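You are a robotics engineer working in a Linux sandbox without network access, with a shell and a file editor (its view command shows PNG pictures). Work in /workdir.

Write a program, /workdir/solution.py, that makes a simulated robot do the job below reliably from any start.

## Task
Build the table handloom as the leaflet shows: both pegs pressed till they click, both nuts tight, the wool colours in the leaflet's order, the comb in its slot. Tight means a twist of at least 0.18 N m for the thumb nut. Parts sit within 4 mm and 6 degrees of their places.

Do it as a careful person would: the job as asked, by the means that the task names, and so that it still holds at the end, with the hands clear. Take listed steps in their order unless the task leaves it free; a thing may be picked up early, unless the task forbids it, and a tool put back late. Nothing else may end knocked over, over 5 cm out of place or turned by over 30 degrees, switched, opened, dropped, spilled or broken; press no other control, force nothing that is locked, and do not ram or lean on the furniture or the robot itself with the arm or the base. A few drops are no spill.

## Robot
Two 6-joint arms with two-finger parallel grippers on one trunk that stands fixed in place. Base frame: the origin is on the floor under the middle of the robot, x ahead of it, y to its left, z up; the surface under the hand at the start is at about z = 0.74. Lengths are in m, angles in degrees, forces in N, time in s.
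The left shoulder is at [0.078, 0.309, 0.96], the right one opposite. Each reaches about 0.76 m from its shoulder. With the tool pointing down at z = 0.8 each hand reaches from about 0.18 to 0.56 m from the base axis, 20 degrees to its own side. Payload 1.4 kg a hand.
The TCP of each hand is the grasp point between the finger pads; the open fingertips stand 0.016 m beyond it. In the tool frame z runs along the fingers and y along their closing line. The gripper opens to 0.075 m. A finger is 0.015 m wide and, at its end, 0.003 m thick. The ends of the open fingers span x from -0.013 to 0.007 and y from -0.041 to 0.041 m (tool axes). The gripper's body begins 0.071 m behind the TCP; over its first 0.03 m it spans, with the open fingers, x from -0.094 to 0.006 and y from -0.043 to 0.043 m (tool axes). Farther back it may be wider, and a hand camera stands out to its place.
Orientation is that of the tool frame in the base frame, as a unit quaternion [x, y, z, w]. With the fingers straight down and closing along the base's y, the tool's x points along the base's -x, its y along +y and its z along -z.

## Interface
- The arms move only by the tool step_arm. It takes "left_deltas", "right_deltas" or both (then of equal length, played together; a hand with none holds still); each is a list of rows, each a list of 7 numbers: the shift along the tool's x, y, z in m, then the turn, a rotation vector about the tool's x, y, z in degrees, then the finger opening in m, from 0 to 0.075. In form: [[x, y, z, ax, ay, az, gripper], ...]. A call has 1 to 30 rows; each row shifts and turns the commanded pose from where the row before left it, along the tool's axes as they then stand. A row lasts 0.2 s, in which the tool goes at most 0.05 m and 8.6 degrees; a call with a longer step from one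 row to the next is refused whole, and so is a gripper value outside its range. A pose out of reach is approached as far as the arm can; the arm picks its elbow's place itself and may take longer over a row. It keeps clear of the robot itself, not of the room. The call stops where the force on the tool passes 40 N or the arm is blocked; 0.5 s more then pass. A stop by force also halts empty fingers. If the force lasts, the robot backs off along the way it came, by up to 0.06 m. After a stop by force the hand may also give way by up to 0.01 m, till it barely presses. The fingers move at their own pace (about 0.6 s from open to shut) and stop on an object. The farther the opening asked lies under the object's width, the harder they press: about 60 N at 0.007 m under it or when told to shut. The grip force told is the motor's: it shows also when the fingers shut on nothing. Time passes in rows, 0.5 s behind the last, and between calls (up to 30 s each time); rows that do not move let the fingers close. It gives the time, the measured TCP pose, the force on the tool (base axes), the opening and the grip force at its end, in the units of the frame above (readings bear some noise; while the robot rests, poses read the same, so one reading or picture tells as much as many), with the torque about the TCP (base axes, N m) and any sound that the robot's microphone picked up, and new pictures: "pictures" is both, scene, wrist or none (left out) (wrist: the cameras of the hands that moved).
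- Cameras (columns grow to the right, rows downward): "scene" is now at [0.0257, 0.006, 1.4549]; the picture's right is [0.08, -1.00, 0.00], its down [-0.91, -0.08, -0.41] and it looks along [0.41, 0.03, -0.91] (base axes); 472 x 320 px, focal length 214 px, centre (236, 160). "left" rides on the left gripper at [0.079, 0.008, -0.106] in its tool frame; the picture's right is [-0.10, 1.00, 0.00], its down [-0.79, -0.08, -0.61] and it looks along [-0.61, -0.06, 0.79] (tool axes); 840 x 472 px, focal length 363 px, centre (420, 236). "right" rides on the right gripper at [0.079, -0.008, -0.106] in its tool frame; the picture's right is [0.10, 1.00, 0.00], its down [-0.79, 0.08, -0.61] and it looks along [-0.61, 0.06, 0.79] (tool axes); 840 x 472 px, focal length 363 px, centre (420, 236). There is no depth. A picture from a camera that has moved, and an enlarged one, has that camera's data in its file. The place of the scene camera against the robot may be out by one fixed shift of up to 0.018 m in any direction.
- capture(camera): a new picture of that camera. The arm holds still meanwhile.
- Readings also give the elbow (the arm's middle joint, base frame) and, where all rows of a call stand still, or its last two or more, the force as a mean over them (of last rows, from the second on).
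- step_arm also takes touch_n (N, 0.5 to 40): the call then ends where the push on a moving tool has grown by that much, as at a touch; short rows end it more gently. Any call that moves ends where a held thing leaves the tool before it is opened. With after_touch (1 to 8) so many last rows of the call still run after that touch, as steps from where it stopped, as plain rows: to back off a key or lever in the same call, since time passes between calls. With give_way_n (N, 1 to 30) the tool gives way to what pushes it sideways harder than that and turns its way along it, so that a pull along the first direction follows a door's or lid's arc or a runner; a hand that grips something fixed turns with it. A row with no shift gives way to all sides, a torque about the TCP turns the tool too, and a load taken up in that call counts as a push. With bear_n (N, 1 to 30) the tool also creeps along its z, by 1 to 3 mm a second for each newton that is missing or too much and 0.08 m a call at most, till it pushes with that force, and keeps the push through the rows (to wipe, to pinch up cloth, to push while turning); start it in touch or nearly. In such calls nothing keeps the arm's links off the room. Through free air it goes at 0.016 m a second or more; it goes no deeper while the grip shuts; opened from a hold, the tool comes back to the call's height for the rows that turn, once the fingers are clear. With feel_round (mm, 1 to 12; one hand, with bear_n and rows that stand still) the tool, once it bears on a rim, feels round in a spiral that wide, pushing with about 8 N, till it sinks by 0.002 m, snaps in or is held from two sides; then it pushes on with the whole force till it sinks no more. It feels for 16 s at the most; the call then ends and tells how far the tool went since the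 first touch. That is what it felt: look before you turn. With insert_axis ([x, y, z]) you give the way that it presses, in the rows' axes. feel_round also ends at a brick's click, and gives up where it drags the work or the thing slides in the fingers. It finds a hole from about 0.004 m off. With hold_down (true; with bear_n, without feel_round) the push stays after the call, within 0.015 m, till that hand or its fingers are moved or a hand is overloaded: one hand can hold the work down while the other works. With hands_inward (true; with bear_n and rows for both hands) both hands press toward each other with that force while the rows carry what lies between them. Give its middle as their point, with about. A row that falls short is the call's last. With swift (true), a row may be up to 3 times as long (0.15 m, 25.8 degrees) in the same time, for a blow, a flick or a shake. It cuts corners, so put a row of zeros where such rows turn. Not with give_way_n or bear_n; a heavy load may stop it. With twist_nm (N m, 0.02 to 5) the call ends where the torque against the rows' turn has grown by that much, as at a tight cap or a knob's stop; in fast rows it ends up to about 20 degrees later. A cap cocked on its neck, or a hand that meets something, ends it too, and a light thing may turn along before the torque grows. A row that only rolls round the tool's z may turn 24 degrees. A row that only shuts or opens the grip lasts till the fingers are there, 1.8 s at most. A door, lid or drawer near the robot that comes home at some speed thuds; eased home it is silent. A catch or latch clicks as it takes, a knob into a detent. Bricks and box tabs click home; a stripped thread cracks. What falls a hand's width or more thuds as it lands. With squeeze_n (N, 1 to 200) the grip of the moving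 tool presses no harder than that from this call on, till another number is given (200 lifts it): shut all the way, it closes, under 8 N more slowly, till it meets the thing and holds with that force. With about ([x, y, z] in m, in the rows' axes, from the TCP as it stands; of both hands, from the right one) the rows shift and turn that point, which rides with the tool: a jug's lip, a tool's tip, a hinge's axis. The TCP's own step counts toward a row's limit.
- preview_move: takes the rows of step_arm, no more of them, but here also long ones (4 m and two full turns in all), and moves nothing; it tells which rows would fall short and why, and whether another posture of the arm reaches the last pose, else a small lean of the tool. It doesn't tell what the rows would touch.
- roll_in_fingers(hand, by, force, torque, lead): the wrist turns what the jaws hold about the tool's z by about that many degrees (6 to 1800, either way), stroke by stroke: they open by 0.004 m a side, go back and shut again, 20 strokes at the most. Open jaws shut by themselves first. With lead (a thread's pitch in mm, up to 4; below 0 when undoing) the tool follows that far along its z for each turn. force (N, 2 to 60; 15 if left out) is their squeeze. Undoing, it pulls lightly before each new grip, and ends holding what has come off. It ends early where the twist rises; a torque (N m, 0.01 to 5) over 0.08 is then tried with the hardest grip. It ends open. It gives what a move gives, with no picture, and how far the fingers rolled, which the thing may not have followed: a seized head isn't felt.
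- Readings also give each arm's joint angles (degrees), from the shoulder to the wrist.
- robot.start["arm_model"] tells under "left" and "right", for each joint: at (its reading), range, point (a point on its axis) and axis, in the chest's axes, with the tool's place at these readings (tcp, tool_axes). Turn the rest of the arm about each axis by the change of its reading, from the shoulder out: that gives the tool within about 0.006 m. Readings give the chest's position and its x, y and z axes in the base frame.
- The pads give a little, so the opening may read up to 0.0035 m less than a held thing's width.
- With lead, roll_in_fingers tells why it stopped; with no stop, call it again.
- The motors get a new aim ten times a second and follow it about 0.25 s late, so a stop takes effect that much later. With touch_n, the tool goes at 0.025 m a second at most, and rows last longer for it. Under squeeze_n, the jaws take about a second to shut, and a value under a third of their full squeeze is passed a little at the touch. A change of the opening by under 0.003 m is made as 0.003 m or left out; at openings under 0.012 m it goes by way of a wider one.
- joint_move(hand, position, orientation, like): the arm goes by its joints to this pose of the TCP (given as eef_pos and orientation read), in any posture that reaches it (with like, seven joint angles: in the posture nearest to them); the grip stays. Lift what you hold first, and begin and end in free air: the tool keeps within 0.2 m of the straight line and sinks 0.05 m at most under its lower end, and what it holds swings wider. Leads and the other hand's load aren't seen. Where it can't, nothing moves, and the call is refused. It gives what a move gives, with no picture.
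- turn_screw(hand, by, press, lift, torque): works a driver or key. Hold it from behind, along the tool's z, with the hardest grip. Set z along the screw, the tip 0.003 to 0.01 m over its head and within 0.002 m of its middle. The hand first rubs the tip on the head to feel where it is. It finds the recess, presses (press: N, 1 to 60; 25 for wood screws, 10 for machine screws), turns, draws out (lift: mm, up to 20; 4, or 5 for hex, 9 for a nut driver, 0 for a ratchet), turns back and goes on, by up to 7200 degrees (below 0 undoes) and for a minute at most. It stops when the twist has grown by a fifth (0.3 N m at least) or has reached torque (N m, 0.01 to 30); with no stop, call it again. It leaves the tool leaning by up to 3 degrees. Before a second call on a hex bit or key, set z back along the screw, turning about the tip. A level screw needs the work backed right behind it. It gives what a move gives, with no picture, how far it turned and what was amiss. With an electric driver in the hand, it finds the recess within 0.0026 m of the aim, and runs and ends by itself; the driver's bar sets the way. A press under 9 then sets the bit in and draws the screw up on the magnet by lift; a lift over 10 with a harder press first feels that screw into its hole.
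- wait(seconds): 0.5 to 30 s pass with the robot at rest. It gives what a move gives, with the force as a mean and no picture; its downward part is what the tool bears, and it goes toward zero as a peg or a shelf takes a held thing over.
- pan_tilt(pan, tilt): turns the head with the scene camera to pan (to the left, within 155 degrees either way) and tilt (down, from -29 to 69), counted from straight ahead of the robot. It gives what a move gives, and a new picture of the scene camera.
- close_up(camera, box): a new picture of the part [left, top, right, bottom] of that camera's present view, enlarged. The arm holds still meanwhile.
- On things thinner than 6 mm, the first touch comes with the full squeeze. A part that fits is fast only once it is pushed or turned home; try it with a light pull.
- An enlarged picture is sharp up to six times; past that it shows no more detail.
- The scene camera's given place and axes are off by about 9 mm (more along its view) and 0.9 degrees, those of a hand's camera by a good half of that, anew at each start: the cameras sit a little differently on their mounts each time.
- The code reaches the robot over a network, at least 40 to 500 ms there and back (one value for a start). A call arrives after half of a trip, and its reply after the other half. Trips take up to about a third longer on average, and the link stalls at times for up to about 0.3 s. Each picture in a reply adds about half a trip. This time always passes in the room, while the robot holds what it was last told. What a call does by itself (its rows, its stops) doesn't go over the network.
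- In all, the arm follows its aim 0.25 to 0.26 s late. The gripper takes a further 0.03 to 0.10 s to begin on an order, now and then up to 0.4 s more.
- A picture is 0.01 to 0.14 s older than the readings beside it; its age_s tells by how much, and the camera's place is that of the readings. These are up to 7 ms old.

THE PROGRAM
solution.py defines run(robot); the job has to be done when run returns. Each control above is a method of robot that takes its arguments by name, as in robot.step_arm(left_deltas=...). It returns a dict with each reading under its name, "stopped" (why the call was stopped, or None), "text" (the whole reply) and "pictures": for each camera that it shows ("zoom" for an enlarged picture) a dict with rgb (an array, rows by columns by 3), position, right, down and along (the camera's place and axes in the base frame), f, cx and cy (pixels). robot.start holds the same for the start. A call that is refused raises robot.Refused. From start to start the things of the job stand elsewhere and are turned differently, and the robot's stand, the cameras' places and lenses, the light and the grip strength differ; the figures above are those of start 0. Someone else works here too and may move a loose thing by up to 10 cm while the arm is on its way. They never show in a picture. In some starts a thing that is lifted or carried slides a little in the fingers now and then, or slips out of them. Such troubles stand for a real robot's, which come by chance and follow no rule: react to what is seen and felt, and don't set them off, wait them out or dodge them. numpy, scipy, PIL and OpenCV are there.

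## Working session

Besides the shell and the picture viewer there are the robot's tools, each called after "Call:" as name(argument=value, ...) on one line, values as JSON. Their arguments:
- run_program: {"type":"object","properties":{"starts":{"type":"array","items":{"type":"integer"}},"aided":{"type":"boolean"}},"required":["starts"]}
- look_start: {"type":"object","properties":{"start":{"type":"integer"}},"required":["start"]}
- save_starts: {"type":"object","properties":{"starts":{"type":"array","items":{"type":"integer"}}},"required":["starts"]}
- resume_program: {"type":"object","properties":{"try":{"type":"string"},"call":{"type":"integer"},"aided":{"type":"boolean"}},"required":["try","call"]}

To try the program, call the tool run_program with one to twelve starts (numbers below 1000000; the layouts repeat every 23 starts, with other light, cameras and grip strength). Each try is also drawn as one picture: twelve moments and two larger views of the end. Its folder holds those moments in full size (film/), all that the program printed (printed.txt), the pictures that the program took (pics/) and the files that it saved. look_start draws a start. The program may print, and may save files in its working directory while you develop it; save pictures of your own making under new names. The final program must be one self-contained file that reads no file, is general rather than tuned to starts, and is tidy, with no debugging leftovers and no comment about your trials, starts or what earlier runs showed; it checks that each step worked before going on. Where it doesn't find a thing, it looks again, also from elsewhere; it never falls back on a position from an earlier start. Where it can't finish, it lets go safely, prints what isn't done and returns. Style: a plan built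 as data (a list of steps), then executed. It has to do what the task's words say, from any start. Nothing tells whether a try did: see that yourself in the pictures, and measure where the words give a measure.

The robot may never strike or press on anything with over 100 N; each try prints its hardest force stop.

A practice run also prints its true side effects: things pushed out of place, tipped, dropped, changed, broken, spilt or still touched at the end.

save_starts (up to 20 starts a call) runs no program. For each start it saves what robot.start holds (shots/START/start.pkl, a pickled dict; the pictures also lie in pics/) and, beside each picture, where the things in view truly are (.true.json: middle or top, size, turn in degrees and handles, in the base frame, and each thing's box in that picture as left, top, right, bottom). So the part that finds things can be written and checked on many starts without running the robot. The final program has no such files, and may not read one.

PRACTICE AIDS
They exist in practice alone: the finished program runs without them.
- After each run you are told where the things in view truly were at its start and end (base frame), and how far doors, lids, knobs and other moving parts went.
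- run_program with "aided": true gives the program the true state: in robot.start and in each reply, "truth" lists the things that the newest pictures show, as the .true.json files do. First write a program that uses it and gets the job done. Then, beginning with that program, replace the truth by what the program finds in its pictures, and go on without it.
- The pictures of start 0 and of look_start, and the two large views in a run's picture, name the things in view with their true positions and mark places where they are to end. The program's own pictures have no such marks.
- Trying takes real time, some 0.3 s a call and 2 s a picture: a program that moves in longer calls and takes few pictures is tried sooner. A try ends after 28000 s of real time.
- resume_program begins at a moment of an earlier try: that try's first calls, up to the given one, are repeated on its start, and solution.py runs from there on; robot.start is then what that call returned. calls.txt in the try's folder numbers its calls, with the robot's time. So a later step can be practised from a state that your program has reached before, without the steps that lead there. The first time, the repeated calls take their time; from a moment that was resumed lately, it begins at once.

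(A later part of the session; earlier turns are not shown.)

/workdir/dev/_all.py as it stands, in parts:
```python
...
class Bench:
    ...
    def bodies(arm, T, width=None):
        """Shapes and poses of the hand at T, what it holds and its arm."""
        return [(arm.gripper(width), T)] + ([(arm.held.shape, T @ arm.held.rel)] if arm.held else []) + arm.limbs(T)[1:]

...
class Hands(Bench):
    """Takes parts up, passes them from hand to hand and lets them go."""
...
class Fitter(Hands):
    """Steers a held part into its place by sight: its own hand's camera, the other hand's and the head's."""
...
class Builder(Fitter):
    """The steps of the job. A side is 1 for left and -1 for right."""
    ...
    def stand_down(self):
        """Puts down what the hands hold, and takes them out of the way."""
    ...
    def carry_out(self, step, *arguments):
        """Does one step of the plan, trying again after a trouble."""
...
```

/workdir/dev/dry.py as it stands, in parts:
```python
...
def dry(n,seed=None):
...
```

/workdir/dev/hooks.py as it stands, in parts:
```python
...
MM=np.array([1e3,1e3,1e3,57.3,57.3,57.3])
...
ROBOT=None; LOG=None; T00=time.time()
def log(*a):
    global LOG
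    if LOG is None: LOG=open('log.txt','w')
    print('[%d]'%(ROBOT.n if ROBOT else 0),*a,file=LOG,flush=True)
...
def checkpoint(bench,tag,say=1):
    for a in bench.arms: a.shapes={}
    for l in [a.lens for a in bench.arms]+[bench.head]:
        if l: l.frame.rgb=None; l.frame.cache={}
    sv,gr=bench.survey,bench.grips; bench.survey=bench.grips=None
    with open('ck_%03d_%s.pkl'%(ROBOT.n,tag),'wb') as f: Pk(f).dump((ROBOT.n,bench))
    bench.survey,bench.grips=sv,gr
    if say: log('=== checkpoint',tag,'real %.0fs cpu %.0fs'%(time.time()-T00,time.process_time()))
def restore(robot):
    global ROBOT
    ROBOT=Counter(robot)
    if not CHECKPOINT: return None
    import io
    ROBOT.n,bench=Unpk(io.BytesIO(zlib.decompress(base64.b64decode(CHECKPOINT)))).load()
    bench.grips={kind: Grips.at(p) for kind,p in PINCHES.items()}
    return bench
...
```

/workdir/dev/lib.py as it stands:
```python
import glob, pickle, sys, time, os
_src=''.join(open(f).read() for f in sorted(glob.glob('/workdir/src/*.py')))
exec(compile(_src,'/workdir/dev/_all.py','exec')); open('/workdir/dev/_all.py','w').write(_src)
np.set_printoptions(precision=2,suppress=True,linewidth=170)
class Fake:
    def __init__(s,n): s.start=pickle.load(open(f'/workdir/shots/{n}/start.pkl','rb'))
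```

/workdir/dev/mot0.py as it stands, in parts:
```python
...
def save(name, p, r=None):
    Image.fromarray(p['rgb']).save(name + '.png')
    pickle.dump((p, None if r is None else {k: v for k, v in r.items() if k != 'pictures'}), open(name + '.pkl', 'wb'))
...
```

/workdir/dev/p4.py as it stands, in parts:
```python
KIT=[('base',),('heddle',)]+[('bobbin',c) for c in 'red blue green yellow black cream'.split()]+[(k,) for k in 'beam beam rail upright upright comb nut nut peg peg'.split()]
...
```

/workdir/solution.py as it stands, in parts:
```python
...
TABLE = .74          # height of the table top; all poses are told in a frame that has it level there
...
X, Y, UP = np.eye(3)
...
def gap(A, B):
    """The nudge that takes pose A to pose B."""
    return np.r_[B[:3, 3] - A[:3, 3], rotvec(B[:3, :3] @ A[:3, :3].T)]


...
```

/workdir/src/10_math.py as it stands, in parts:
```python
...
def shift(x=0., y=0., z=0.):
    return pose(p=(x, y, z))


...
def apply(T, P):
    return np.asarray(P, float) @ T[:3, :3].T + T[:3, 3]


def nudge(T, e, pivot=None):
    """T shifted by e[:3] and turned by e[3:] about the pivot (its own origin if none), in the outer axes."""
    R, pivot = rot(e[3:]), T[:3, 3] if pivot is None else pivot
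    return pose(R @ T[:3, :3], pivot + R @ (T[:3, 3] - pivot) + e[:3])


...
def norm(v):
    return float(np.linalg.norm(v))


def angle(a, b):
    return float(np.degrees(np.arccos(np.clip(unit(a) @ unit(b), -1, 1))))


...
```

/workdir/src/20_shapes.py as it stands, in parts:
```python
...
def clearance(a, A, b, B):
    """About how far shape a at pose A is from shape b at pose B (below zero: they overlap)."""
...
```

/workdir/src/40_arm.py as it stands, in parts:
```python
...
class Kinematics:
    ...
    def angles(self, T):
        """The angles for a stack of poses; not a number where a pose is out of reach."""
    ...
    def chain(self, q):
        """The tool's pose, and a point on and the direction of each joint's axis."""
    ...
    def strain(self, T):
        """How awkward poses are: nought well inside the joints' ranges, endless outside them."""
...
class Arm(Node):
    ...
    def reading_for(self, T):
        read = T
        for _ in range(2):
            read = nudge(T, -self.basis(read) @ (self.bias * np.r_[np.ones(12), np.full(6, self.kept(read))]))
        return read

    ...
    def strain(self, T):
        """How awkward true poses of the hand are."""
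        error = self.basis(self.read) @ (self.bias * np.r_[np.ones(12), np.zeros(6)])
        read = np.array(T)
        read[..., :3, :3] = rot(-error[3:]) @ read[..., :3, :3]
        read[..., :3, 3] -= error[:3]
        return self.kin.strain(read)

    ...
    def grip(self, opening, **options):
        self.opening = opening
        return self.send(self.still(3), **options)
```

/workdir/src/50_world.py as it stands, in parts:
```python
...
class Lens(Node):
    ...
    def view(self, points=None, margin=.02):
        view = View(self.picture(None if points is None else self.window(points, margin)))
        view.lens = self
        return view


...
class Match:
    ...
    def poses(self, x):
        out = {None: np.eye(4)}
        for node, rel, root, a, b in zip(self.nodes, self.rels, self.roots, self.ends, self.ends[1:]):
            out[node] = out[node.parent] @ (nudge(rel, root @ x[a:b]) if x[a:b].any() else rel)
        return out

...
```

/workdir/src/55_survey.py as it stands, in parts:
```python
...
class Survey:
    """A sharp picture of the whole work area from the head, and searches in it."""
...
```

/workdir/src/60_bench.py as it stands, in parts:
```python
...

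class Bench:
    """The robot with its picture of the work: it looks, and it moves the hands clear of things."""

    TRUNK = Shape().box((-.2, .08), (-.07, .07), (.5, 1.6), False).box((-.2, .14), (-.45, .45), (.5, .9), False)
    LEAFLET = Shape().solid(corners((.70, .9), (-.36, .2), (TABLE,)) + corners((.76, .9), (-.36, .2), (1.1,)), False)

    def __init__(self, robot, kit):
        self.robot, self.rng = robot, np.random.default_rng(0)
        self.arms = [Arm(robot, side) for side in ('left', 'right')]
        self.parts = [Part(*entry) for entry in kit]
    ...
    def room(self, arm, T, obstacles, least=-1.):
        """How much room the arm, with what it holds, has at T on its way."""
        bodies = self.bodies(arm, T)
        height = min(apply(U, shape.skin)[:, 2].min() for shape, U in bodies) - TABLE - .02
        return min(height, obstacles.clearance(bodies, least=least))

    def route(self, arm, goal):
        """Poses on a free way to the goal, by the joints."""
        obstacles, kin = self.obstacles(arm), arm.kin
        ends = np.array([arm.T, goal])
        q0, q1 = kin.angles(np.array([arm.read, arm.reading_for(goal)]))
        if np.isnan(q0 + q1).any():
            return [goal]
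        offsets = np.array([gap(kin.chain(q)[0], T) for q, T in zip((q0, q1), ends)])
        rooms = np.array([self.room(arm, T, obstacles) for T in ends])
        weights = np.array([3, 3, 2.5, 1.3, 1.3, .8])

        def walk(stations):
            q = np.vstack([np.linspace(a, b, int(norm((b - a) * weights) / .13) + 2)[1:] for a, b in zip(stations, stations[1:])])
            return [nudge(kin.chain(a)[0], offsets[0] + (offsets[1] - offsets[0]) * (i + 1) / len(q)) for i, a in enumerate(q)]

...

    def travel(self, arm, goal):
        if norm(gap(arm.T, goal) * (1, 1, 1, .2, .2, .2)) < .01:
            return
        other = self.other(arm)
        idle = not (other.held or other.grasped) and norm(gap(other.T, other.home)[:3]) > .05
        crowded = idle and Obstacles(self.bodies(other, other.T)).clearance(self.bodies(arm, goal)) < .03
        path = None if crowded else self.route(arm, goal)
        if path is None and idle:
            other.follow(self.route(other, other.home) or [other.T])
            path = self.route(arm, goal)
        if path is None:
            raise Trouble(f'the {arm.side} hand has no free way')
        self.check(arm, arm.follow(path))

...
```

```bash
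cd /workdir && cat dev/dry.py dev/hooks.py dev/build.py dev/draw.py dev/p5.py dev/tlook.py dev/tz.py lg; nproc; free -g
```

```text
"""kinematic dry run of the whole plan on saved surveys"""
exec(open('/workdir/dev/lib.py').read())
import traceback
class Dry:
    class Refused(Exception): pass
    def __init__(s,n):
        s.start=pickle.load(open(f'/workdir/shots/{n}/start.pkl','rb')); s.d=pickle.load(open(f'/workdir/runs/009_start{n}/survey.pkl','rb'))
        s.T={k:pose(Rotation.from_quat(s.start[k+'_orientation']).as_matrix(),s.start[k+'_eef_pos']) for k in('left','right')}
        s.w=dict(left=.075,right=.075); s.floor=dict(left=0.02,right=0.02); s.rows=0; s.bad=0
    def reply(s):
        r=dict(stopped=None,text='heard: snap')
        for k in s.T: r.update({k+'_eef_pos':s.T[k][:3,3],k+'_orientation':Rotation.from_matrix(s.T[k][:3,:3]).as_quat(),k+'_gripper_width':s.w[k],k+'_ft_force':[0,0,0],k+'_torque':[0,0,0]})
        return r
    def step_arm(s,**kw):
        assert len({len(v) for k,v in kw.items() if 'deltas' in k})==1
        for k in s.T:
            rows=kw.get(k+'_deltas',[]); assert len(rows)<=30
            for row in rows:
                assert norm(row[:3])<=.05 and norm(row[3:6])<=8.6 and 0<=row[6]<=.075,row
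                s.T[k]=s.T[k]@pose(rot(np.radians(row[3:6])),row[:3]); s.w[k]=row[6] or s.floor[k]; s.rows+=1
                kin=s.b.arms[k=='right'].kin; q=kin.angles(s.T[k])
                if np.isnan(q).any() or (q<kin.limits[:,0]).any() or (q>kin.limits[:,1]).any(): s.bad+=1
        return s.reply()
    def pan_tilt(s,**kw): return dict(pictures=dict(scene=s.d['full']))
class M:
    def share(s,p,l=None): return 100,1.
_S=Survey.__init__
def dry(n,seed=None):
    r=Dry(n); cache=f'/workdir/dev/dry{n}.pkl'
    Survey.__init__=lambda s,lens,picture=None:_S(s,lens,stitch(r.d['tiles']))
    b=r.b=Builder(r,KIT); Lens.view=lambda *a:None; b.look=lambda *a:M()
    if os.path.exists(cache):
        find=Survey.find; known=pickle.load(open(cache,'rb'))
        Survey.find=lambda s,part,*a:part.lay(known[b.parts.index(part)]); b.take_stock(); Survey.find=find
    else:
        b.take_stock(); pickle.dump([p.T for p in b.parts],open(cache,'wb'))
    for arm in b.arms: arm.opening=.075
    pinch=b.pinch
    def p2(arm,part,grip,force=60):
        r.floor[arm.side]=grip.widths[0]-.001; pinch(arm,part,grip,force); notes.append('%s%d'%(arm.side[0],angle(arm.T[:3,2],-UP)))
    b.pinch=p2
    Arm.pressing=lambda s,T,p,f:s.reading_for(T)
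    watch=b.watch
    def w2(arm,coming):
        notes.append('@%d'%angle(coming[-1][:3,2],-UP)); watch(arm,coming); notes.append('w%d'%(100*norm(arm.lens.T[:3,3]-b.focus)))
    b.watch=w2
    def tighten(side):
        nut,arm=b.placed['nut',side],b.arms[side<0]; seat=b.nut_seat(side); G,stroke=b.nut_grip(arm,nut,seat); arm.opening=.041
        b.travel(b.other(arm),b.other(arm).home); b.travel(arm,shift(z=THREAD)@seat@G@shift(z=-BACK)); notes.append('%d/%d'%(angle(G[:3,2],-UP),stroke)); nut.put(b.base,seat,0,0)
    b.tighten_nut=tighten
    out=[]; t0=time.time()
    for step in PLAN[2:-1]:
        notes=[]; t=time.time(); bad=r.bad
        try: getattr(b,step[0])(*step[1:])
        except Trouble as e:
            out.append('\n   FAILED %s %s %s'%(step,notes,e)); break
        if step[0]=='draw_base': notes.append('%d,%d'%tuple(b.base.T[:2,3]*1000))
        out.append(step[0].split('_')[1][:3]+':'+' '.join(notes)+('(%ds)'%(time.time()-t) if time.time()-t>12 else '')+(' BAD%d'%(r.bad-bad) if r.bad>bad else ''))
    print(n,'%ds'%(time.time()-t0),' | '.join(out),flush=True)
    return b
if __name__=='__main__':
    for n in sys.argv[1:]: dry(int(n))

# ================================================================ development hooks
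import pickle, base64, zlib, time, os, sys, traceback
np.set_printoptions(precision=1,suppress=True,linewidth=200)
MM=np.array([1e3,1e3,1e3,57.3,57.3,57.3])
class Counter:
    def __init__(s,robot,n=0): s.r,s.n,s.start,s.Refused=robot,n,robot.start,robot.Refused; s.truth={}
    def __getattr__(s,k):
        if k.startswith('__'): raise AttributeError(k)
        f=getattr(s.r,k)
        def call(*a,**kw):
            if k!='preview_move': s.n+=1
            try: r=f(*a,**kw)
            except s.Refused as e:
                log('REFUSED',k,str(e)[:300]); raise
            opts={a:b for a,b in kw.items() if 'deltas' not in a and a!='box'}
            if k in('step_arm','roll_in_fingers') and (opts or r['stopped']) or 'sound' in r['text'] or 'heard' in r['text']:
                log('  call',s.n,k,opts,'|',' / '.join(l for l in r['text'].split('\n') if not l.startswith(('left_','right_','left joints','right joints','chest','head pan','pictures','clock')))[:400])
            s.last=r
            return r
        return call
ROBOT=None; LOG=None; T00=time.time()
def log(*a):
    global LOG
    if LOG is None: LOG=open('log.txt','w')
    print('[%d]'%(ROBOT.n if ROBOT else 0),*a,file=LOG,flush=True)
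class Pk(pickle.Pickler):
    def persistent_id(s,o):
        if isinstance(o,Counter): return 'robot'
        if isinstance(o,Shape):
            for k,v in SHAPES.items():
                if v is o: return 'shape:'+k
        if isinstance(o,type) and globals().get(o.__name__) is o: return 'class:'+o.__name__
class Unpk(pickle.Unpickler):
    def persistent_load(s,i): return ROBOT if i=='robot' else SHAPES[i[6:]] if i.startswith('shape:') else globals()[i[6:]]
def checkpoint(bench,tag,say=1):
    for a in bench.arms: a.shapes={}
    for l in [a.lens for a in bench.arms]+[bench.head]:
        if l: l.frame.rgb=None; l.frame.cache={}
    sv,gr=bench.survey,bench.grips; bench.survey=bench.grips=None
    with open('ck_%03d_%s.pkl'%(ROBOT.n,tag),'wb') as f: Pk(f).dump((ROBOT.n,bench))
    bench.survey,bench.grips=sv,gr
    if say: log('=== checkpoint',tag,'real %.0fs cpu %.0fs'%(time.time()-T00,time.process_time()))
def restore(robot):
    global ROBOT
    ROBOT=Counter(robot)
    if not CHECKPOINT: return None
    import io
    ROBOT.n,bench=Unpk(io.BytesIO(zlib.decompress(base64.b64decode(CHECKPOINT)))).load()
    bench.grips={kind: Grips.at(p) for kind,p in PINCHES.items()}
    return bench
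_look=Bench.look
def look(self,views,*wanted):
    before={n:n.rel for n in self.arms+self.known}
    name='%03d'%ROBOT.n
    if SAVE_VIEWS:
        pickle.dump([dict(png=cv2.imencode('.png',v.rgb)[1],f=v.f,c=v.c,lens=v.lens.name) for v in views],open('v%s.pkl'%name,'wb')); checkpoint(self,'look',0)
    m=self.match(views,wanted); ok=all(m.sees(p) for p in wanted)
    if m.pairs: overlay(m,'o%s.jpg'%name)
    if ok: m.accept()
    log('look',name,[v.lens.name for v in views],'OK' if ok else 'FAILED','|',' '.join('%s:%s=%d/%.2f'%(v.lens.name[0],p.name.split()[0],*q) for (v,p),q in zip(m.pairs,m.quality) if q[0]>=15 and (p in wanted or p.carrier or p is self.base or q[1]<.7)))
    if ok: log('     ',' '.join('%s%s'%(getattr(n,'side',None) or n.name.split()[0],gap(T,n.rel)*MM) for n,T in before.items() if n in m.nodes and (n in wanted or n in self.arms or n.carrier or n is self.base)))
    return m if ok else None
Bench.look=look
SAVE_VIEWS=True

def lg(arm,tag=''):
    log('   ',tag,arm.side,'read-aim',gap(arm.aim,arm.read)*MM,'F',arm.force,'w %.1f'%(arm.width*1e3))
"""usage: build.py [checkpoint.pkl] [extra dev files...]  -> solution.py"""
import glob,sys,base64,zlib
src=''.join(open(f).read() for f in sorted(glob.glob('/workdir/src/*.py')))
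args=sys.argv[1:]
if args:
    ck=[a for a in args if a.endswith('.pkl')]
    src+='\nCHECKPOINT=%r\n'%(base64.b64encode(zlib.compress(open(ck[0],'rb').read())).decode() if ck else '')
    for f in ['/workdir/dev/draw.py','/workdir/dev/hooks.py']+[a for a in args if a.endswith('.py')]: src+='\n'+open(f).read()
open('/workdir/solution.py','w').write(src.rstrip()+'\n')
compile(src,'solution.py','exec')
def overlay(m, path=None, scale=1., x=None):
    """draws a Match (before or after accept) on its views"""
    from PIL import Image
    views=list(dict.fromkeys(v for v,_ in m.pairs)); ims={}
    if not views: return
    for v in views:
        ims[v]=cv2.resize(v.rgb,None,fx=scale,fy=scale,interpolation=cv2.INTER_CUBIC).copy()
    x=m.x if x is None else x
    edges=m.fit.edges(x)
    for (v,p),(uv,normal,_) in zip(m.pairs,m.fit.project(x,edges)):
        if len(uv)<3: continue
        d,s=v.find_edges(uv,normal,2)
        for q,ok in zip(uv,(np.abs(d)<1.2)&(s>.015)):
            c=tuple(int(round(((a+.5)*scale-.5)*8)) for a in q)
            cv2.circle(ims[v],c,7,(0,255,0) if ok else (255,0,255),-1,cv2.LINE_AA,3)
    ims=list(ims.values())
    out=np.zeros((max(i.shape[0] for i in ims),sum(i.shape[1] for i in ims),3),np.uint8); k=0
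    for i in ims: out[:i.shape[0],k:k+i.shape[1]]=i; k+=i.shape[1]
    if path: Image.fromarray(out).save(path,quality=88)
    return out
def release(b,p,parent,goal):
    arm=p.carrier; p.put(parent,p.T,.5,.6); p.fitted=True
    b.let_go(arm,p)
    b.look(b.views(p),p); log(p.name,'left at',gap(goal(),p.T)*MM)
    checkpoint(b,p.kind)
def upright(b,k):
    p=loose(b,'upright')
    goal=b.bring(p,lambda:b.base.T@shift(POST_X,k*POST_Y,FOOT),[(0,0,.04)])
    b.insert(p,goal,DECK-FOOT)
    assert b.lower(p,goal,0,(2,4,7))
    release(b,p,b.base,goal)
def peg(b,k):
    p=loose(b,'peg')
    goal=b.bring(p,lambda:b.base.T@shift(PEG_X,k*PEG_Y,DECK),[(0,0,.03)],upright=10)
    b.insert(p,goal,.018)
    b.lower(p,goal,0,(4,8,14,20,28))
    release(b,p,b.base,goal)
def span(b,point):
    left,right=(apply(u.T,point) for u in sorted([p for p in b.known if p.kind=='upright'],key=lambda p:-p.middle[1]))
    y=unit(left-right); x=unit(np.cross(y,UP))
    log('      span',norm(left-right)*1000)
    return pose(np.c_[x,y,np.cross(x,y)],(left+right)/2)
def rod(b,kind,level):
    p=loose(b,kind); R=b.base.T[:3,:3]
    way=[R@(-.045,0,.05),R@(-.033,0,.02),R@(0,0,.02)]
    goal=b.bring(p,lambda:span(b,(SEAT_X,0,SEATS[level]+.005)),way,focus=(0,.1,0))
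    log('aligned',b.align(p,goal,way[0],.0015,1)*MM)
    b.check(p.carrier,p.carrier.follow([shift(*way[1])@goal()@inv(p.rel)],.008,2.))
    log('aligned',b.align(p,goal,way[1],.001,2)*MM)
    b.check(p.carrier,p.carrier.follow([shift(*way[2])@goal()@inv(p.rel)],.008,2.))
    log('aligned',b.align(p,goal,UP*.017)*MM)
    assert b.lower(p,goal,0,(1,2,3))
    release(b,p,b.base,goal)
def rail(b):
    p=loose(b,'rail')
    goal=b.bring(p,lambda:span(b,(0,0,POST)),[(0,0,.04)],focus=(0,.11,0))
    checkpoint(b,'railheld')
    b.insert(p,goal,.026)
    assert b.lower(p,goal,0,(2,4,7))
    release(b,p,b.base,goal)
def run(robot):
    try:
        b=start(robot)
        for p in b.known:
            if p.kind=='peg': p.rel=shift(PEG_X,np.sign(p.rel[1,3])*PEG_Y,DECK)
        rod(b,'beam',0); rod(b,'heddle',1); rod(b,'beam',2); rail(b)
    except Exception:
        log(traceback.format_exc()); print(traceback.format_exc()[-100:])
"""replays saved looks: tlook.py run_dir [numbers]"""
exec(open('/workdir/dev/lib.py').read()); CHECKPOINT=''
exec(open('/workdir/dev/draw.py').read()); exec(open('/workdir/dev/hooks.py').read())
def load(d,n):
    n,b=Unpk(open(glob.glob(f'{d}/ck_{n:03d}_look.pkl')[0],'rb')).load()
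    lenses={l.name:l for l in [a.lens for a in b.arms]+[b.head]}
    views=[]
    for e in pickle.load(open(f'{d}/v{n:03d}.pkl','rb')):
        v=View.__new__(View); v.rgb=e['rgb'] if 'rgb' in e else cv2.imdecode(e['png'],1); v.f,v.c,v.lens=e['f'],e['c'],lenses[e['lens']]; v.size=np.array(v.rgb.shape[1::-1]); v.cache={}; views.append(v)
    for p in b.known:
        if not hasattr(p,'leeway'): p.lay(p.T)
    return b,views
if __name__=='__main__':
  d=sys.argv[1]
  for n in list(map(int,sys.argv[2:])) or sorted(int(f[-7:-4]) for f in glob.glob(d+'/v???.pkl')):
    b,views=load(d,n); t=time.time(); before={p:p.rel for p in b.known}
    m=b.match(views); overlay(m,f'v/o{n:03d}.jpg')
    print(n,'%.1fs'%(time.time()-t),' '.join('%s:%s=%d/%.2f'%(v.lens.name[0],p.name.split()[0],*q) for (v,p),q in zip(m.pairs,m.quality) if q[0]>=15),'|',[(p.name,gap(T,p.rel)*MM) for p,T in before.items() if T is not p.rel])
def ck(f):
    n,b=Unpk(open(glob.glob(f)[0],'rb')).load(); b.grips={kind: Grips.at(p) for kind,p in PINCHES.items()}; return b
def why(b,arm,T,lim=.025):
    ob=b.obstacles(arm); names=[p.name for p in b.known if not p.carrier]+['trunk','leaflet']+['other%d'%i for i in range(9)]
    for j,(shape,U) in enumerate(b.bodies(arm,T)):
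        print('   body',j,'height %.3f'%(apply(U,shape.skin)[:,2].min()-TABLE),[(names[i],float(round(clearance(shape,U,*e),3))) for i,e in enumerate(ob.entries) if clearance(shape,U,*e)<lim])
"""tz.py run call kind [scale]: enlarged overlay round a part in each view"""
__name__='x'; exec(open('/workdir/dev/tlook.py').read())
from PIL import Image
out=[]
for spec in sys.argv[2:]:
    d,n=spec.split(':')
    b,views=load(glob.glob('runs/'+d+'*')[0],int(n)); m=b.match(views)
    poses=m.poses(m.x)
    for (v,p),q,(uv,normal,_) in zip(m.pairs,m.quality,m.fit.project(m.x,m.fit.edges(m.x))):
        if p.name.startswith(sys.argv[1]) and q[0]>=15:
            lo=np.maximum(uv.min(0)-15,0).astype(int); hi=(uv.max(0)+15).astype(int)
            crop=v.rgb[lo[1]:hi[1],lo[0]:hi[0]]; k=min(480/crop.shape[0],600/crop.shape[1])
            im=cv2.resize(np.clip(crop*(120/max(crop.mean(),60))**.8,0,255).astype(np.uint8),None,fx=k,fy=k,interpolation=cv2.INTER_CUBIC)
            dd,s=v.find_edges(uv,normal,2)
            for u,ok in zip(uv,(np.abs(dd)<1.2)&(s>.015)):
                cv2.circle(im,tuple(int(round(((a+.5)*k-.5)*8)) for a in u-lo),10,(0,255,0) if ok else (255,0,255),-1,cv2.LINE_AA,3)
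            print(spec,v.lens.name,p.name,q); out.append(np.pad(im,((0,482-im.shape[0]),(0,4),(0,0))))
Image.fromarray(np.hstack(out)[:,:1800]).save('v/a.jpg',quality=90)
#!/bin/bash
# usage: lg run [from-call] [to-call]
awk -v a=${2:-0} -v b=${3:-99999} '{ if (match($0,/^\[[0-9]+\]/)) n=substr($0,2,RLENGTH-2)+0; if (n>=a && n<=b) print }' runs/$1*/log.txt | grep -vE '^\[[0-9]+\] +(left|right|base|upright|peg|nut|rail|beam|heddle|comb|red|blue|cream|green|yellow|black)\[' | grep -v squeeze_n | cut -c1-${W:-220}
2
               total        used        free      shared  buff/cache   available
Mem:               3           0           3           0           0           3
Swap:              0           0           0
```

```bash
cd /workdir && python - <<'EOF'
import re
s=open('src/60_bench.py').read()
a=s.index('    def route(self, arm, goal):'); b=s.index('    def travel(self, arm, goal):')
s=s[:a]+'''    def route(self, arm, goal):
        """Poses on a free way to the goal, or None if there is none."""
        obstacles = self.obstacles(arm)
        route = Route(arm, goal, lambda T, least=-1.: self.room(arm, T, obstacles, least), self.rng)
        return route.find(.022) or route.find(.012)

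'''+s[b:]
s=s.replace('''class Bench:
''','''class Route:
    """A search for a way by the joints: trees of free moves grow from both of its ends till they meet."""

    WEIGHTS = np.array([3, 3, 2.5, 1.3, 1.3, .8])

    def __init__(self, arm, goal, room, rng):
        self.kin, self.room, self.rng, self.margin = arm.kin, room, rng, 0.
        self.poses = np.array([arm.T, goal])
        self.ends = self.kin.angles(np.array([arm.read, arm.reading_for(goal)]))
        self.rooms = np.array([room(T) for T in self.poses])
        self.offsets = [gap(self.kin.chain(q)[0], T) for q, T in zip(np.nan_to_num(self.ends), self.poses)]

    def apart(self, a, b):
        return np.linalg.norm((np.asarray(a) - b) * self.WEIGHTS, axis=-1)

    def hand(self, q):
        shares = self.apart(self.ends[::-1], q) + 1e-9
        return nudge(self.kin.chain(q)[0], shares @ self.offsets / shares.sum())

    def steps(self, a, b):
        return np.linspace(a, b, int(self.apart(a, b) / .12) + 2)[1:]

    def clear(self, q):
        """Whether the arm has the margin of room at these angles; near a tight end, less will do."""
        T = self.hand(q)
        away = np.linalg.norm(self.poses[:, :3, 3] - T[:3, 3], axis=1)
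        needed = min(self.margin, *(self.rooms - .002 + .12 * away))
        return self.room(T, needed) >= needed

    def free(self, a, b):
        return all(self.clear(q) for q in self.rng.permutation(self.steps(a, b)))

    def grow(self, tree, target, most):
        """Extends the nearest branch toward the target by that many steps at most, and returns it."""
        branch = tree[np.argmin(self.apart([branch[-1] for branch in tree], target))]
        for q in itertools.takewhile(self.clear, self.steps(branch[-1], target)[:most]):
            branch = branch + [q]
            tree.append(branch)
        return branch

    def target(self):
        """Angles somewhere beside the straight way, rather above it."""
        share, scatter = np.clip(self.rng.uniform(-.3, 1.3), 0, 1), self.rng.uniform(.02, .16)
        while True:
            T = self.kin.chain(self.ends[0] + share * (self.ends[1] - self.ends[0]))[0]
            T = nudge(T, scatter * self.rng.normal((-.3, 0, .6, 0, 0, 0), (1, 1, 1, 3, 3, 3)))
            if np.isfinite(self.kin.strain(T)):
                return self.kin.angles(T)
            share, scatter = self.rng.uniform(), self.rng.uniform(.02, .3)

    def shorten(self, way):
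        for _ in range(40):
            i, j = np.sort(self.rng.integers(len(way), size=2))
            if self.apart(way[i:j], way[i + 1:j + 1]).sum() > self.apart(way[i], way[j]) + .05 and self.free(way[i], way[j]):
                way = np.vstack([way[:i + 1], self.steps(way[i], way[j]), way[j + 1:]])
        return way

    def find(self, margin):
        self.margin, trees = margin, [[[q]] for q in self.ends]
        if np.isnan(self.ends).any():
            return [self.poses[1]]
        if self.free(*self.ends):
            return [self.hand(q) for q in self.steps(*self.ends)]
        for nth in range(800):
            one = self.grow(trees[nth % 2], self.target(), 5)
            two = self.grow(trees[1 - nth % 2], one[-1], None)
            if self.apart(one[-1], two[-1]) < 1e-6:
                way = np.array(one[:-1] + two[::-1])[::-1 if nth % 2 else 1]
                return [self.hand(q) for q in self.shorten(way)[1:]]
        return None


class Bench:
''')
open('src/60_bench.py','w').write(s)
d=open('dev/dry.py').read()
d=d.replace("    b.tighten_nut=tighten\n","""    b.tighten_nut=tighten
    route=b.route
    def r2(arm,goal):
        t=time.time(); p=route(arm,goal); t=time.time()-t
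        if t>3 or p is None or len(p)>70: notes.append('<%s %ds %s>'%(arm.side[0],t,p and len(p)))
        return p
    b.route=r2
""")
open('dev/dry.py','w').write(d)
EOF
(OMP_NUM_THREADS=1 python dev/dry.py 1 3 > /tmp/a.txt 2>&1 &  OMP_NUM_THREADS=1 python dev/dry.py 4 5 > /tmp/b.txt 2>&1; wait); cat /tmp/a.txt /tmp/b.txt
```

```text
1 36s bas:l0 r19 375,54 | upr:l9 r60 @49 w22 | upr:l29 r51 @10 w31 | peg:r0 @0 w25 | peg:r0 @0 w37 | rod:r10 @45 w25 | rod:r0 @44 w31 | rod:r20 @19 w29 | rai:l20 @20 w25 | nut:l29 @29 w25 | nut:10/96 | nut:l9 @9 w25 | nut:9/96 | bob:r39 @40 w25 | bob:r39 @40 w25 | bob:r40 @40 w26 | bob:r39 @39 w27 | bob:r30 @30 w25 | bob:r29 @30 w26 | com:l30 r63 @39 w31
3 40s bas:l19 r30 399,0 | upr:l19 r60 @40 w25 | upr:l29 r51 @10 w31 | peg:<r 3s 30> r0 @0 w25 | peg:r0 @0 w37 | rod:r10 @45 w31 | rod:<r 1s 72> r10 @45 w31 | rod:r20 @20 w25 | rai:l30 @29 w22 | nut:<l 3s 45> l40 @40 w25 | nut:10/96 | nut:l20 @20 w31 | nut:9/96 | bob:r39 @40 w25 | bob:r39 @40 w31 | bob:r40 @40 w31 | bob:r39 @39 w32 | bob:r30 @30 w25 | bob:r29 @29 w26 | com:l30 r63 @40 w31
4 33s bas:l19 r29 375,12 | upr:l19 r60 @39 w25 | upr:l30 r51 @9 w31 | peg:r0 @0 w25 | peg:r0 @0 w38 | rod:r10 @45 w31 | rod:<r 1s 75> r0 @45 w31 | rod:r20 @19 w29 | rai:l30 @29 w22 | nut:l39 @40 w25 | nut:10/96 | nut:l9 @10 w25 | nut:9/96 | bob:r39 @39 w25 | bob:r39 @40 w25 | bob:r39 @40 w26 | bob:r29 @30 w26 | bob:r29 @30 w25 | bob:r29 @30 w26 | com:l30 r63 @40 w31
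5 38s bas:l19 r19 402,0 | upr:l19 r60 @40 w25 | upr:l30 r51 @10 w31 | peg:r0 @0 w25 | peg:r0 @0 w38 | rod:r20 @48 w38 | rod:r9 @45 w31 | rod:r20 @19 w25 | rai:l30 @29 w22 | nut:l39 @40 w25 | nut:10/96 | nut:l19 @19 w31 | nut:9/96 | bob:r39 @39 w25 | bob:r39 @40 w25 | bob:r40 @39 w25 | bob:r39 @39 w26 | bob:r40 @39 w27 | bob:r29 @29 w25 | com:l30 r63 @40 w31
```

```bash
cd /workdir && (OMP_NUM_THREADS=1 python dev/dry.py 6 7 8 0 > /tmp/a.txt 2>&1 &  OMP_NUM_THREADS=1 python dev/dry.py 9 10 11 2 > /tmp/b.txt 2>&1; wait); cat /tmp/a.txt /tmp/b.txt; cat dev/lib.py dev/p4.py dev/truth.py
```

```text
6 45s bas:l9 r39 375,83 | upr:l9 r60 @49 w25 | upr:l29 r51 @9 w31 | peg:<r 3s 39> r19 @19 w31 | peg:r0 @0 w37 | rod:r10 @45 w31 | rod:<r 0s 71> r0 @45 w31 | rod:r0 @44 w31 | rai:l19 @20 w25 | nut:<l 3s 37> l29 @30 w25 | nut:19/96 | nut:r19 l19 @19 w25 | nut:9/96 | bob:r39 @39 w25 | bob:r39 @39 w25 | bob:r40 @39 w26 | bob:r39 @39 w27 | bob:r39 @40 w25 | bob:r39 @39 w25 | com:<l 0s 71> l30 r63 <l 0s 85> @39 w31
7 39s bas:l29 r9 375,-29 | upr:l20 r82 @30 w25 | upr:l20 r51 @0 <l 1s 71> w25 | peg:<r 3s 40> r0 @0 w38 | peg:r0 @0 w38 | rod:r10 @45 w31 | rod:r0 @44 w31 | rod:r10 @9 w31 | rai:l30 @29 w22 | nut:l40 @40 w25 | nut:9/96 | nut:l20 @19 w25 | nut:9/96 | bob:r29 @29 w25 | bob:r29 @29 w27 | bob:r30 @29 w25 | bob:r29 @29 w26 | bob:r30 @29 w27 | bob:r29 @29 w31 | com:l30 r93 @39 w31
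8 36s bas:l9 r39 375,63 | upr:l9 r60 @50 w25 | upr:l29 r51 @9 w31 | peg:r9 @10 w25 | peg:r0 @0 w37 | rod:r10 @45 w25 | rod:r10 @45 w31 | rod:r20 @19 w31 | rai:l20 @20 w25 | nut:l29 @29 w25 | nut:19/96 | nut:l9 @9 w25 | nut:9/96 | bob:r39 @39 w25 | bob:r39 @39 w25 | bob:r40 @40 w26 | bob:r40 @39 w27 | bob:r39 @39 w25 | bob:r29 @29 w25 | com:l30 r63 <l 0s 74> @40 w31
0 39s bas:l10 r19 375,17 | upr:l19 r60 @40 w25 | upr:l29 r51 @9 w31 | peg:<r 3s 29> r0 @0 w25 | peg:r0 @0 w37 | rod:r10 @45 w31 | rod:r10 @45 w31 | rod:r20 @19 w31 | rai:l20 @19 w25 | nut:<l 3s 46> l39 @39 w22 | nut:10/96 | nut:l9 @10 w25 | nut:9/96 | bob:r39 @40 w25 | bob:r39 @40 w25 | bob:r40 @40 w26 | bob:r29 @30 w26 | bob:r30 @30 w25 | bob:r29 @29 w26 | com:l30 r63 @40 w31
9 35s bas:l9 r19 375,14 | upr:l9 r82 @40 w25 | upr:l29 r51 @9 w31 | peg:<r 3s 45> r0 @0 w25 | peg:r0 @0 w37 | rod:r10 @45 w31 | rod:r10 @45 w31 | rod:r20 @20 w31 | rai:l20 @20 w25 | nut:l39 @39 w25 | nut:10/96 | nut:l10 @10 w25 | nut:9/96 | bob:r39 @40 w25 | bob:r39 @39 w25 | bob:r40 @39 w26 | bob:r29 @30 w26 | bob:r30 @30 w25 | bob:r29 @29 w26 | com:l30 r63 @40 w31
10 37s bas:l9 r30 375,11 | upr:l9 r82 @40 w25 | upr:l30 r51 @10 w31 | peg:r0 @0 w25 | peg:r0 @0 w37 | rod:r10 @45 w31 | rod:r10 @45 w31 | rod:r20 @19 w31 | rai:l30 @29 w22 | nut:<l 3s 43> l40 @39 w25 | nut:10/96 | nut:l9 @9 w25 | nut:9/96 | bob:r40 @40 w25 | bob:r39 @40 w25 | bob:r40 @40 w26 | bob:r29 @30 w26 | bob:r30 @29 w25 | bob:r29 @30 w26 | com:l30 r63 @40 w31
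11 6s bas:l19 r39 399,36 | 
   FAILED ('stand_upright', 1) ['l29', '<r 5s None>'] the right hand has no free way
2 36s bas:l19 r19 375,0 | upr:l9 r82 @40 w25 | upr:l9 r68 @0 w37 | peg:r0 @0 w25 | peg:r0 @0 w37 | rod:r10 @45 w31 | rod:<r 0s 73> r0 @44 w25 | rod:r10 @9 w31 | rai:l29 @30 w22 | nut:l40 @40 w25 | nut:10/96 | nut:l20 @19 w25 | nut:9/96 | bob:r40 @40 w25 | bob:r40 @40 w25 | bob:r40 @40 w25 | bob:r30 @30 w25 | bob:r30 @29 w26 | bob:r30 @30 w27 | com:l30 r63 <l 0s 73> @40 w31
import glob, pickle, sys, time, os
_src=''.join(open(f).read() for f in sorted(glob.glob('/workdir/src/*.py')))
exec(compile(_src,'/workdir/dev/_all.py','exec')); open('/workdir/dev/_all.py','w').write(_src)
np.set_printoptions(precision=2,suppress=True,linewidth=170)
class Fake:
    def __init__(s,n): s.start=pickle.load(open(f'/workdir/shots/{n}/start.pkl','rb'))
KIT=[('base',),('heddle',)]+[('bobbin',c) for c in 'red blue green yellow black cream'.split()]+[(k,) for k in 'beam beam rail upright upright comb nut nut peg peg'.split()]
def loose(b,k,c=None): return sorted([p for p in b.known if p.kind==k and not p.fitted and c in(None,p.colour)],key=lambda p:(not p.carrier,p.middle[0]))[0]
def start(robot):
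    b=restore(robot)
    if b is None:
        b=Builder(ROBOT,KIT)
        b.take_stock(b.parts)
        log([p.name for p in b.parts if p.rel is None])
        for a in b.arms: b.know_hand(a)
        log('parking',b.parking()[:3,3]*1000)
        b.draw_base()
        log('base',b.base.T[:3,3]*1000, np.degrees(rotvec(b.base.T[:3,:3])))
        checkpoint(b,'base')
    return b
def run(robot):
    b=start(robot)
    p=loose(b,'upright')
    goal=b.bring(p,lambda:b.base.T@shift(POST_X,POST_Y,FOOT),[(0,0,.04)])
    e=b.align(p,lambda:shift(z=.035)@goal()); log('aligned',e*MM)
    checkpoint(b,'hover')
def true_poses(truth):
    """truth list -> [(name, kind, T)] for things as they lie at the start"""
    out=[]
    yaw_tray=[t['yaw'] for t in truth if t['name']=='bobbin rail'][0]
    for t in truth:
        n=t['name']; c=np.array(t['centre'])
        kind={'loom base':'base','warp beam':'beam','red heddle rod':'heddle','loom upright':'upright','bobbin rail':'rail','small beating comb':'comb','warping peg':'peg','thumb nut':'nut'}.get(n,'bobbin' if 'bobbin' in n else None)
        if kind is None: continue
        R={'base':turn('z',t['yaw']+90),'upright':turn('z',yaw_tray+90)@turn('x',90),'comb':turn('z',t['yaw']+90)@turn('y',90)}.get(kind,turn('z',t['yaw']+90) if kind in('beam','heddle','rail') else np.eye(4))
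        out.append((n,kind,shift(c[0],c[1],TABLE+(0 if kind=='base' else TRAY))@lying(SHAPES[kind],R)))
    return out
def lying(shape, R):
    middle = apply(R, shape.middle)
    return shift(-middle[0], -middle[1], -apply(R, shape.skin)[:, 2].min()) @ R
```

```bash
cd /workdir && cat > dev/t.py <<'EOF'
__name__='x'; exec(open('/workdir/dev/dry.py').read())
_route=Bench.route
def route(s,arm,goal):
    p=_route(s,arm,goal)
    if p is None:
        print('start',arm.T[:3,3],np.degrees(arm.kin.angles(arm.T)),'goal',goal[:3,3],np.degrees(arm.kin.angles(goal)), 'lim',np.degrees(arm.kin.limits).T)
        ob=s.obstacles(arm)
        for T in (arm.T,goal):
            print('room',s.room(arm,T,ob))
            for j,(shape,U) in enumerate(s.bodies(arm,T)):
                print('   body',j,'height %.3f'%(apply(U,shape.skin)[:,2].min()-TABLE),[(i,len(ob.entries),float(round(clearance(shape,U,*e),3))) for i,e in enumerate(ob.entries) if clearance(shape,U,*e)<.025])
    return p
Bench.route=route
dry(11)
EOF
python dev/t.py
```

```text
start [ 0.31 -0.07  0.83] [ 46.04   6.34 142.41  -7.41 -10.28  12.38] goal [ 0.39 -0.13  1.14] [  5.92 -21.55 129.47 -13.83  44.74  41.21] lim [[-148.  -88.    2.  -88.  -88. -118.]
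 [ 173.  118.  175.   88.   88.  118.]]
room 0.012609289784321742
   body 0 height 0.074 [(17, 26, 0.013)]
   body 1 height 0.273 []
   body 2 height 0.264 []
   body 3 height 0.206 []
room 0.009999999999999886
   body 0 height 0.312 [(21, 26, 0.01)]
   body 1 height 0.407 []
   body 2 height 0.407 []
   body 3 height 0.402 []
11 6s bas:l19 r39 399,33 | 
   FAILED ('stand_upright', 1) ['l19', '<r 5s None>'] the right hand has no free way
```

```bash
cd /workdir && cat >> dev/t.py <<'EOF'
EOF
python - <<'EOF'
__name__='x'; exec(open('/workdir/dev/dry.py').read())
_grow=Route.grow; sizes={}
def grow(s,tree,t,m):
    r=_grow(s,tree,t,m); sizes[tuple(tree[0][0].round(2)),s.margin]=len(tree); return r
Route.grow=grow
b=dry(11)
print(sizes)
arm=b.arms[1]; ob=b.obstacles(arm)
for d in ((0,0,.01),(.01,0,0),(0,.01,0),(0,-.01,0),(.02,0,.02)): print(d,b.room(arm,shift(*d)@arm.T,ob))
print(arm.T)
EOF
```

```text
11 6s bas:l19 r39 399,33 | 
   FAILED ('stand_upright', 1) ['l19', '<r 4s None>'] the right hand has no free way
{((np.float64(-0.61), np.float64(0.18), np.float64(2.22), np.float64(0.41), np.float64(0.11), np.float64(-0.33)), 0.022): 37, ((np.float64(0.2), np.float64(0.8), np.float64(1.39), np.float64(0.61), np.float64(-0.07), np.float64(0.2)), 0.022): 10, ((np.float64(0.19), np.float64(0.86), np.float64(1.27), np.float64(0.67), np.float64(-0.07), np.float64(0.2)), 0.022): 6, ((np.float64(-0.79), np.float64(0.04), np.float64(1.66), np.float64(0.35), np.float64(-0.16), np.float64(0.57)), 0.022): 30, ((np.float64(0.8), np.float64(0.11), np.float64(2.49), np.float64(-0.13), np.float64(-0.18), np.float64(0.22)), 0.022): 526, ((np.float64(0.1), np.float64(-0.38), np.float64(2.26), np.float64(-0.24), np.float64(0.78), np.float64(0.72)), 0.022): 6, ((np.float64(0.8), np.float64(0.11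), np.float64(2.49), np.float64(-0.13), np.float64(-0.18), np.float64(0.22)), 0.012): 862, ((np.float64(0.1), np.float64(-0.38), np.float64(2.26), np.float64(-0.24), np.float64(0.78), np.float64(0.72)), 0.012): 5}
(0, 0, 0.01) 0.012609289784321742
(0.01, 0, 0) 0.021705466037296194
(0, 0.01, 0) 0.012609289784321742
(0, -0.01, 0) 0.012609289784321742
(0.02, 0, 0.02) 0.027671288099763824
[[-0.66 -0.5   0.56  0.31]
 [-0.39  0.87  0.32 -0.07]
 [-0.64 -0.   -0.77  0.83]
 [ 0.    0.    0.    1.  ]]
```

```bash
cd /workdir && python - <<'EOF'
s=open('src/60_bench.py').read()
s=s.replace("self.kin, self.room, self.rng, self.margin = arm.kin, room, rng, 0.","self.kin, self.room, self.rng = arm.kin, room, rng\n        self.margin = self.grace = 0.")
s=s.replace('''"""Whether the arm has the margin of room at these angles; near a tight end, less will do."""''','''"""Whether the arm has the margin of room at these angles. Near a tight end less will do, for the length of the grace."""''')
s=s.replace("away = np.linalg.norm(self.poses[:, :3, 3] - T[:3, 3], axis=1)\n        needed = min(self.margin","away = np.maximum(np.linalg.norm(self.poses[:, :3, 3] - T[:3, 3], axis=1) - self.grace, 0)\n        needed = min(self.margin")
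s=s.replace("""    def find(self, margin):
        self.margin, trees = margin, [[[q]] for q in self.ends]""","""    def find(self, margin, grace):
        self.margin, self.grace, trees = margin, grace, [[[q]] for q in self.ends]""")
s=s.replace("for nth in range(800):","for nth in range(500):")
s=s.replace("return route.find(.022) or route.find(.012)","return route.find(.022, 0) or route.find(.02, .05) or route.find(.012, .1)")
open('src/60_bench.py','w').write(s)
EOF
OMP_NUM_THREADS=1 python dev/dry.py 11
cat > dev/full.py <<'EOF'

# ---- dev wrapper: the whole plan with log and checkpoints
_offset=Fitter.offset
def offset(self,part,goal):
    e=_offset(self,part,goal); log('   offset',part.name,e*MM); return e
Fitter.offset=offset
_recover=Builder.recover
def recover(self,trouble):
    log('!!! TROUBLE',repr(trouble),' <- '.join('%s:%d'%(f.name,f.lineno) for f in traceback.extract_tb(trouble.__traceback__)[::-1][:5])); TROUBLES.append('%d %s'%(ROBOT.n,trouble))
    try: _recover(self,trouble)
    except Trouble as e:
        log('!!! in recovery',repr(e),' <- '.join('%s:%d'%(f.name,f.lineno) for f in traceback.extract_tb(e.__traceback__)[::-1][:5])); raise
    log('recovered; unknown:',[p.name for p in self.parts if p not in self.known])
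Builder.recover=recover
_pinch=Hands.pinch
def pinch(self,arm,part,grip,force=60):
    try: _pinch(self,arm,part,grip,force)
    finally: log('   pinch',arm.side,part.name,'tilt %d'%angle(arm.T[:3,2],-UP),'width %.1f of %.1f'%(arm.width*1e3,grip.widths[0]*1e3))
Hands.pinch=pinch
_confirm=Fitter.confirm
def confirm(self):
    part,name,goal=self.job; ok=_confirm(self)
    log('   confirm',name,ok,gap(goal(),part.T)*MM if part.rel is not None else None); return ok
Fitter.confirm=confirm
_wring=Builder.wring
def wring(self,arm,hand):
    send=arm.send; tw=[]
    def s2(*a,**k):
        r=send(*a,**k); tw.append(arm.torque[2]); return r
    arm.send=s2
    try: ok=_wring(self,arm,hand)
    finally: del arm.send
    log('   wring',ok,' '.join('%.2f'%t for t in tw)); return ok
Builder.wring=wring
_route=Bench.route
def route(self,arm,goal):
    t=time.process_time(); p=_route(self,arm,goal); t=time.process_time()-t
    if t>3 or p is None or len(p)>70: log('   route',arm.side,'%.0fs'%t,p and len(p))
    return p
Bench.route=route
TROUBLES=[]
LAST=99
def leaflet(b):
    from PIL import Image
    Image.fromarray(b.survey.view.rgb).save('survey.jpg',quality=85)
def run(robot):
    b=restore(robot)
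    if b is None: b=Builder(ROBOT,KIT); b.nth=0
    else:
        b.survey=Survey.__new__(Survey); b.survey.cloth=None
    try:
        while b.nth<min(len(PLAN),LAST):
            step=PLAN[b.nth]; log('##### STEP',b.nth,step)
            try: b.carry_out(*step)
            except (Trouble,robot.Refused) as e:
                log('GAVE UP',traceback.format_exc()); b.stand_down(); print('Stopped at',b.nth,step,e); break
            if b.nth==0: leaflet(b); log('unknown:',[p.name for p in b.parts if p not in b.known])
            b.nth+=1; checkpoint(b,'s%02d'%b.nth)
    except Exception:
        log(traceback.format_exc()); print(traceback.format_exc()[-300:])
    print('calls',ROBOT.n,'real %.0f'%(time.time()-T00),'troubles',TROUBLES)
EOF
python dev/build.py dev/full.py
```

```text
11 43s bas:l19 r39 399,33 | upr:l19 <r 3s 35> r87 @50 w25 | upr:l29 r51 @9 w31 | peg:r0 @0 <l 2s 90> w37 | peg:r0 @0 w37 | rod:r10 @45 w31 | rod:r10 @45 w31 | rod:r20 @20 w25 | rai:l29 @30 w22 | nut:l39 @40 w22 | nut:19/96 | nut:l19 @19 w31 | nut:9/96 | bob:r39 @40 w25 | bob:r39 @40 w25 | bob:r40 @39 w26 | bob:r40 @40 w27 | bob:r40 @40 w25 | bob:r39 @39 w26 | com:l30 <l 1s 72> r63 @39 w31
```

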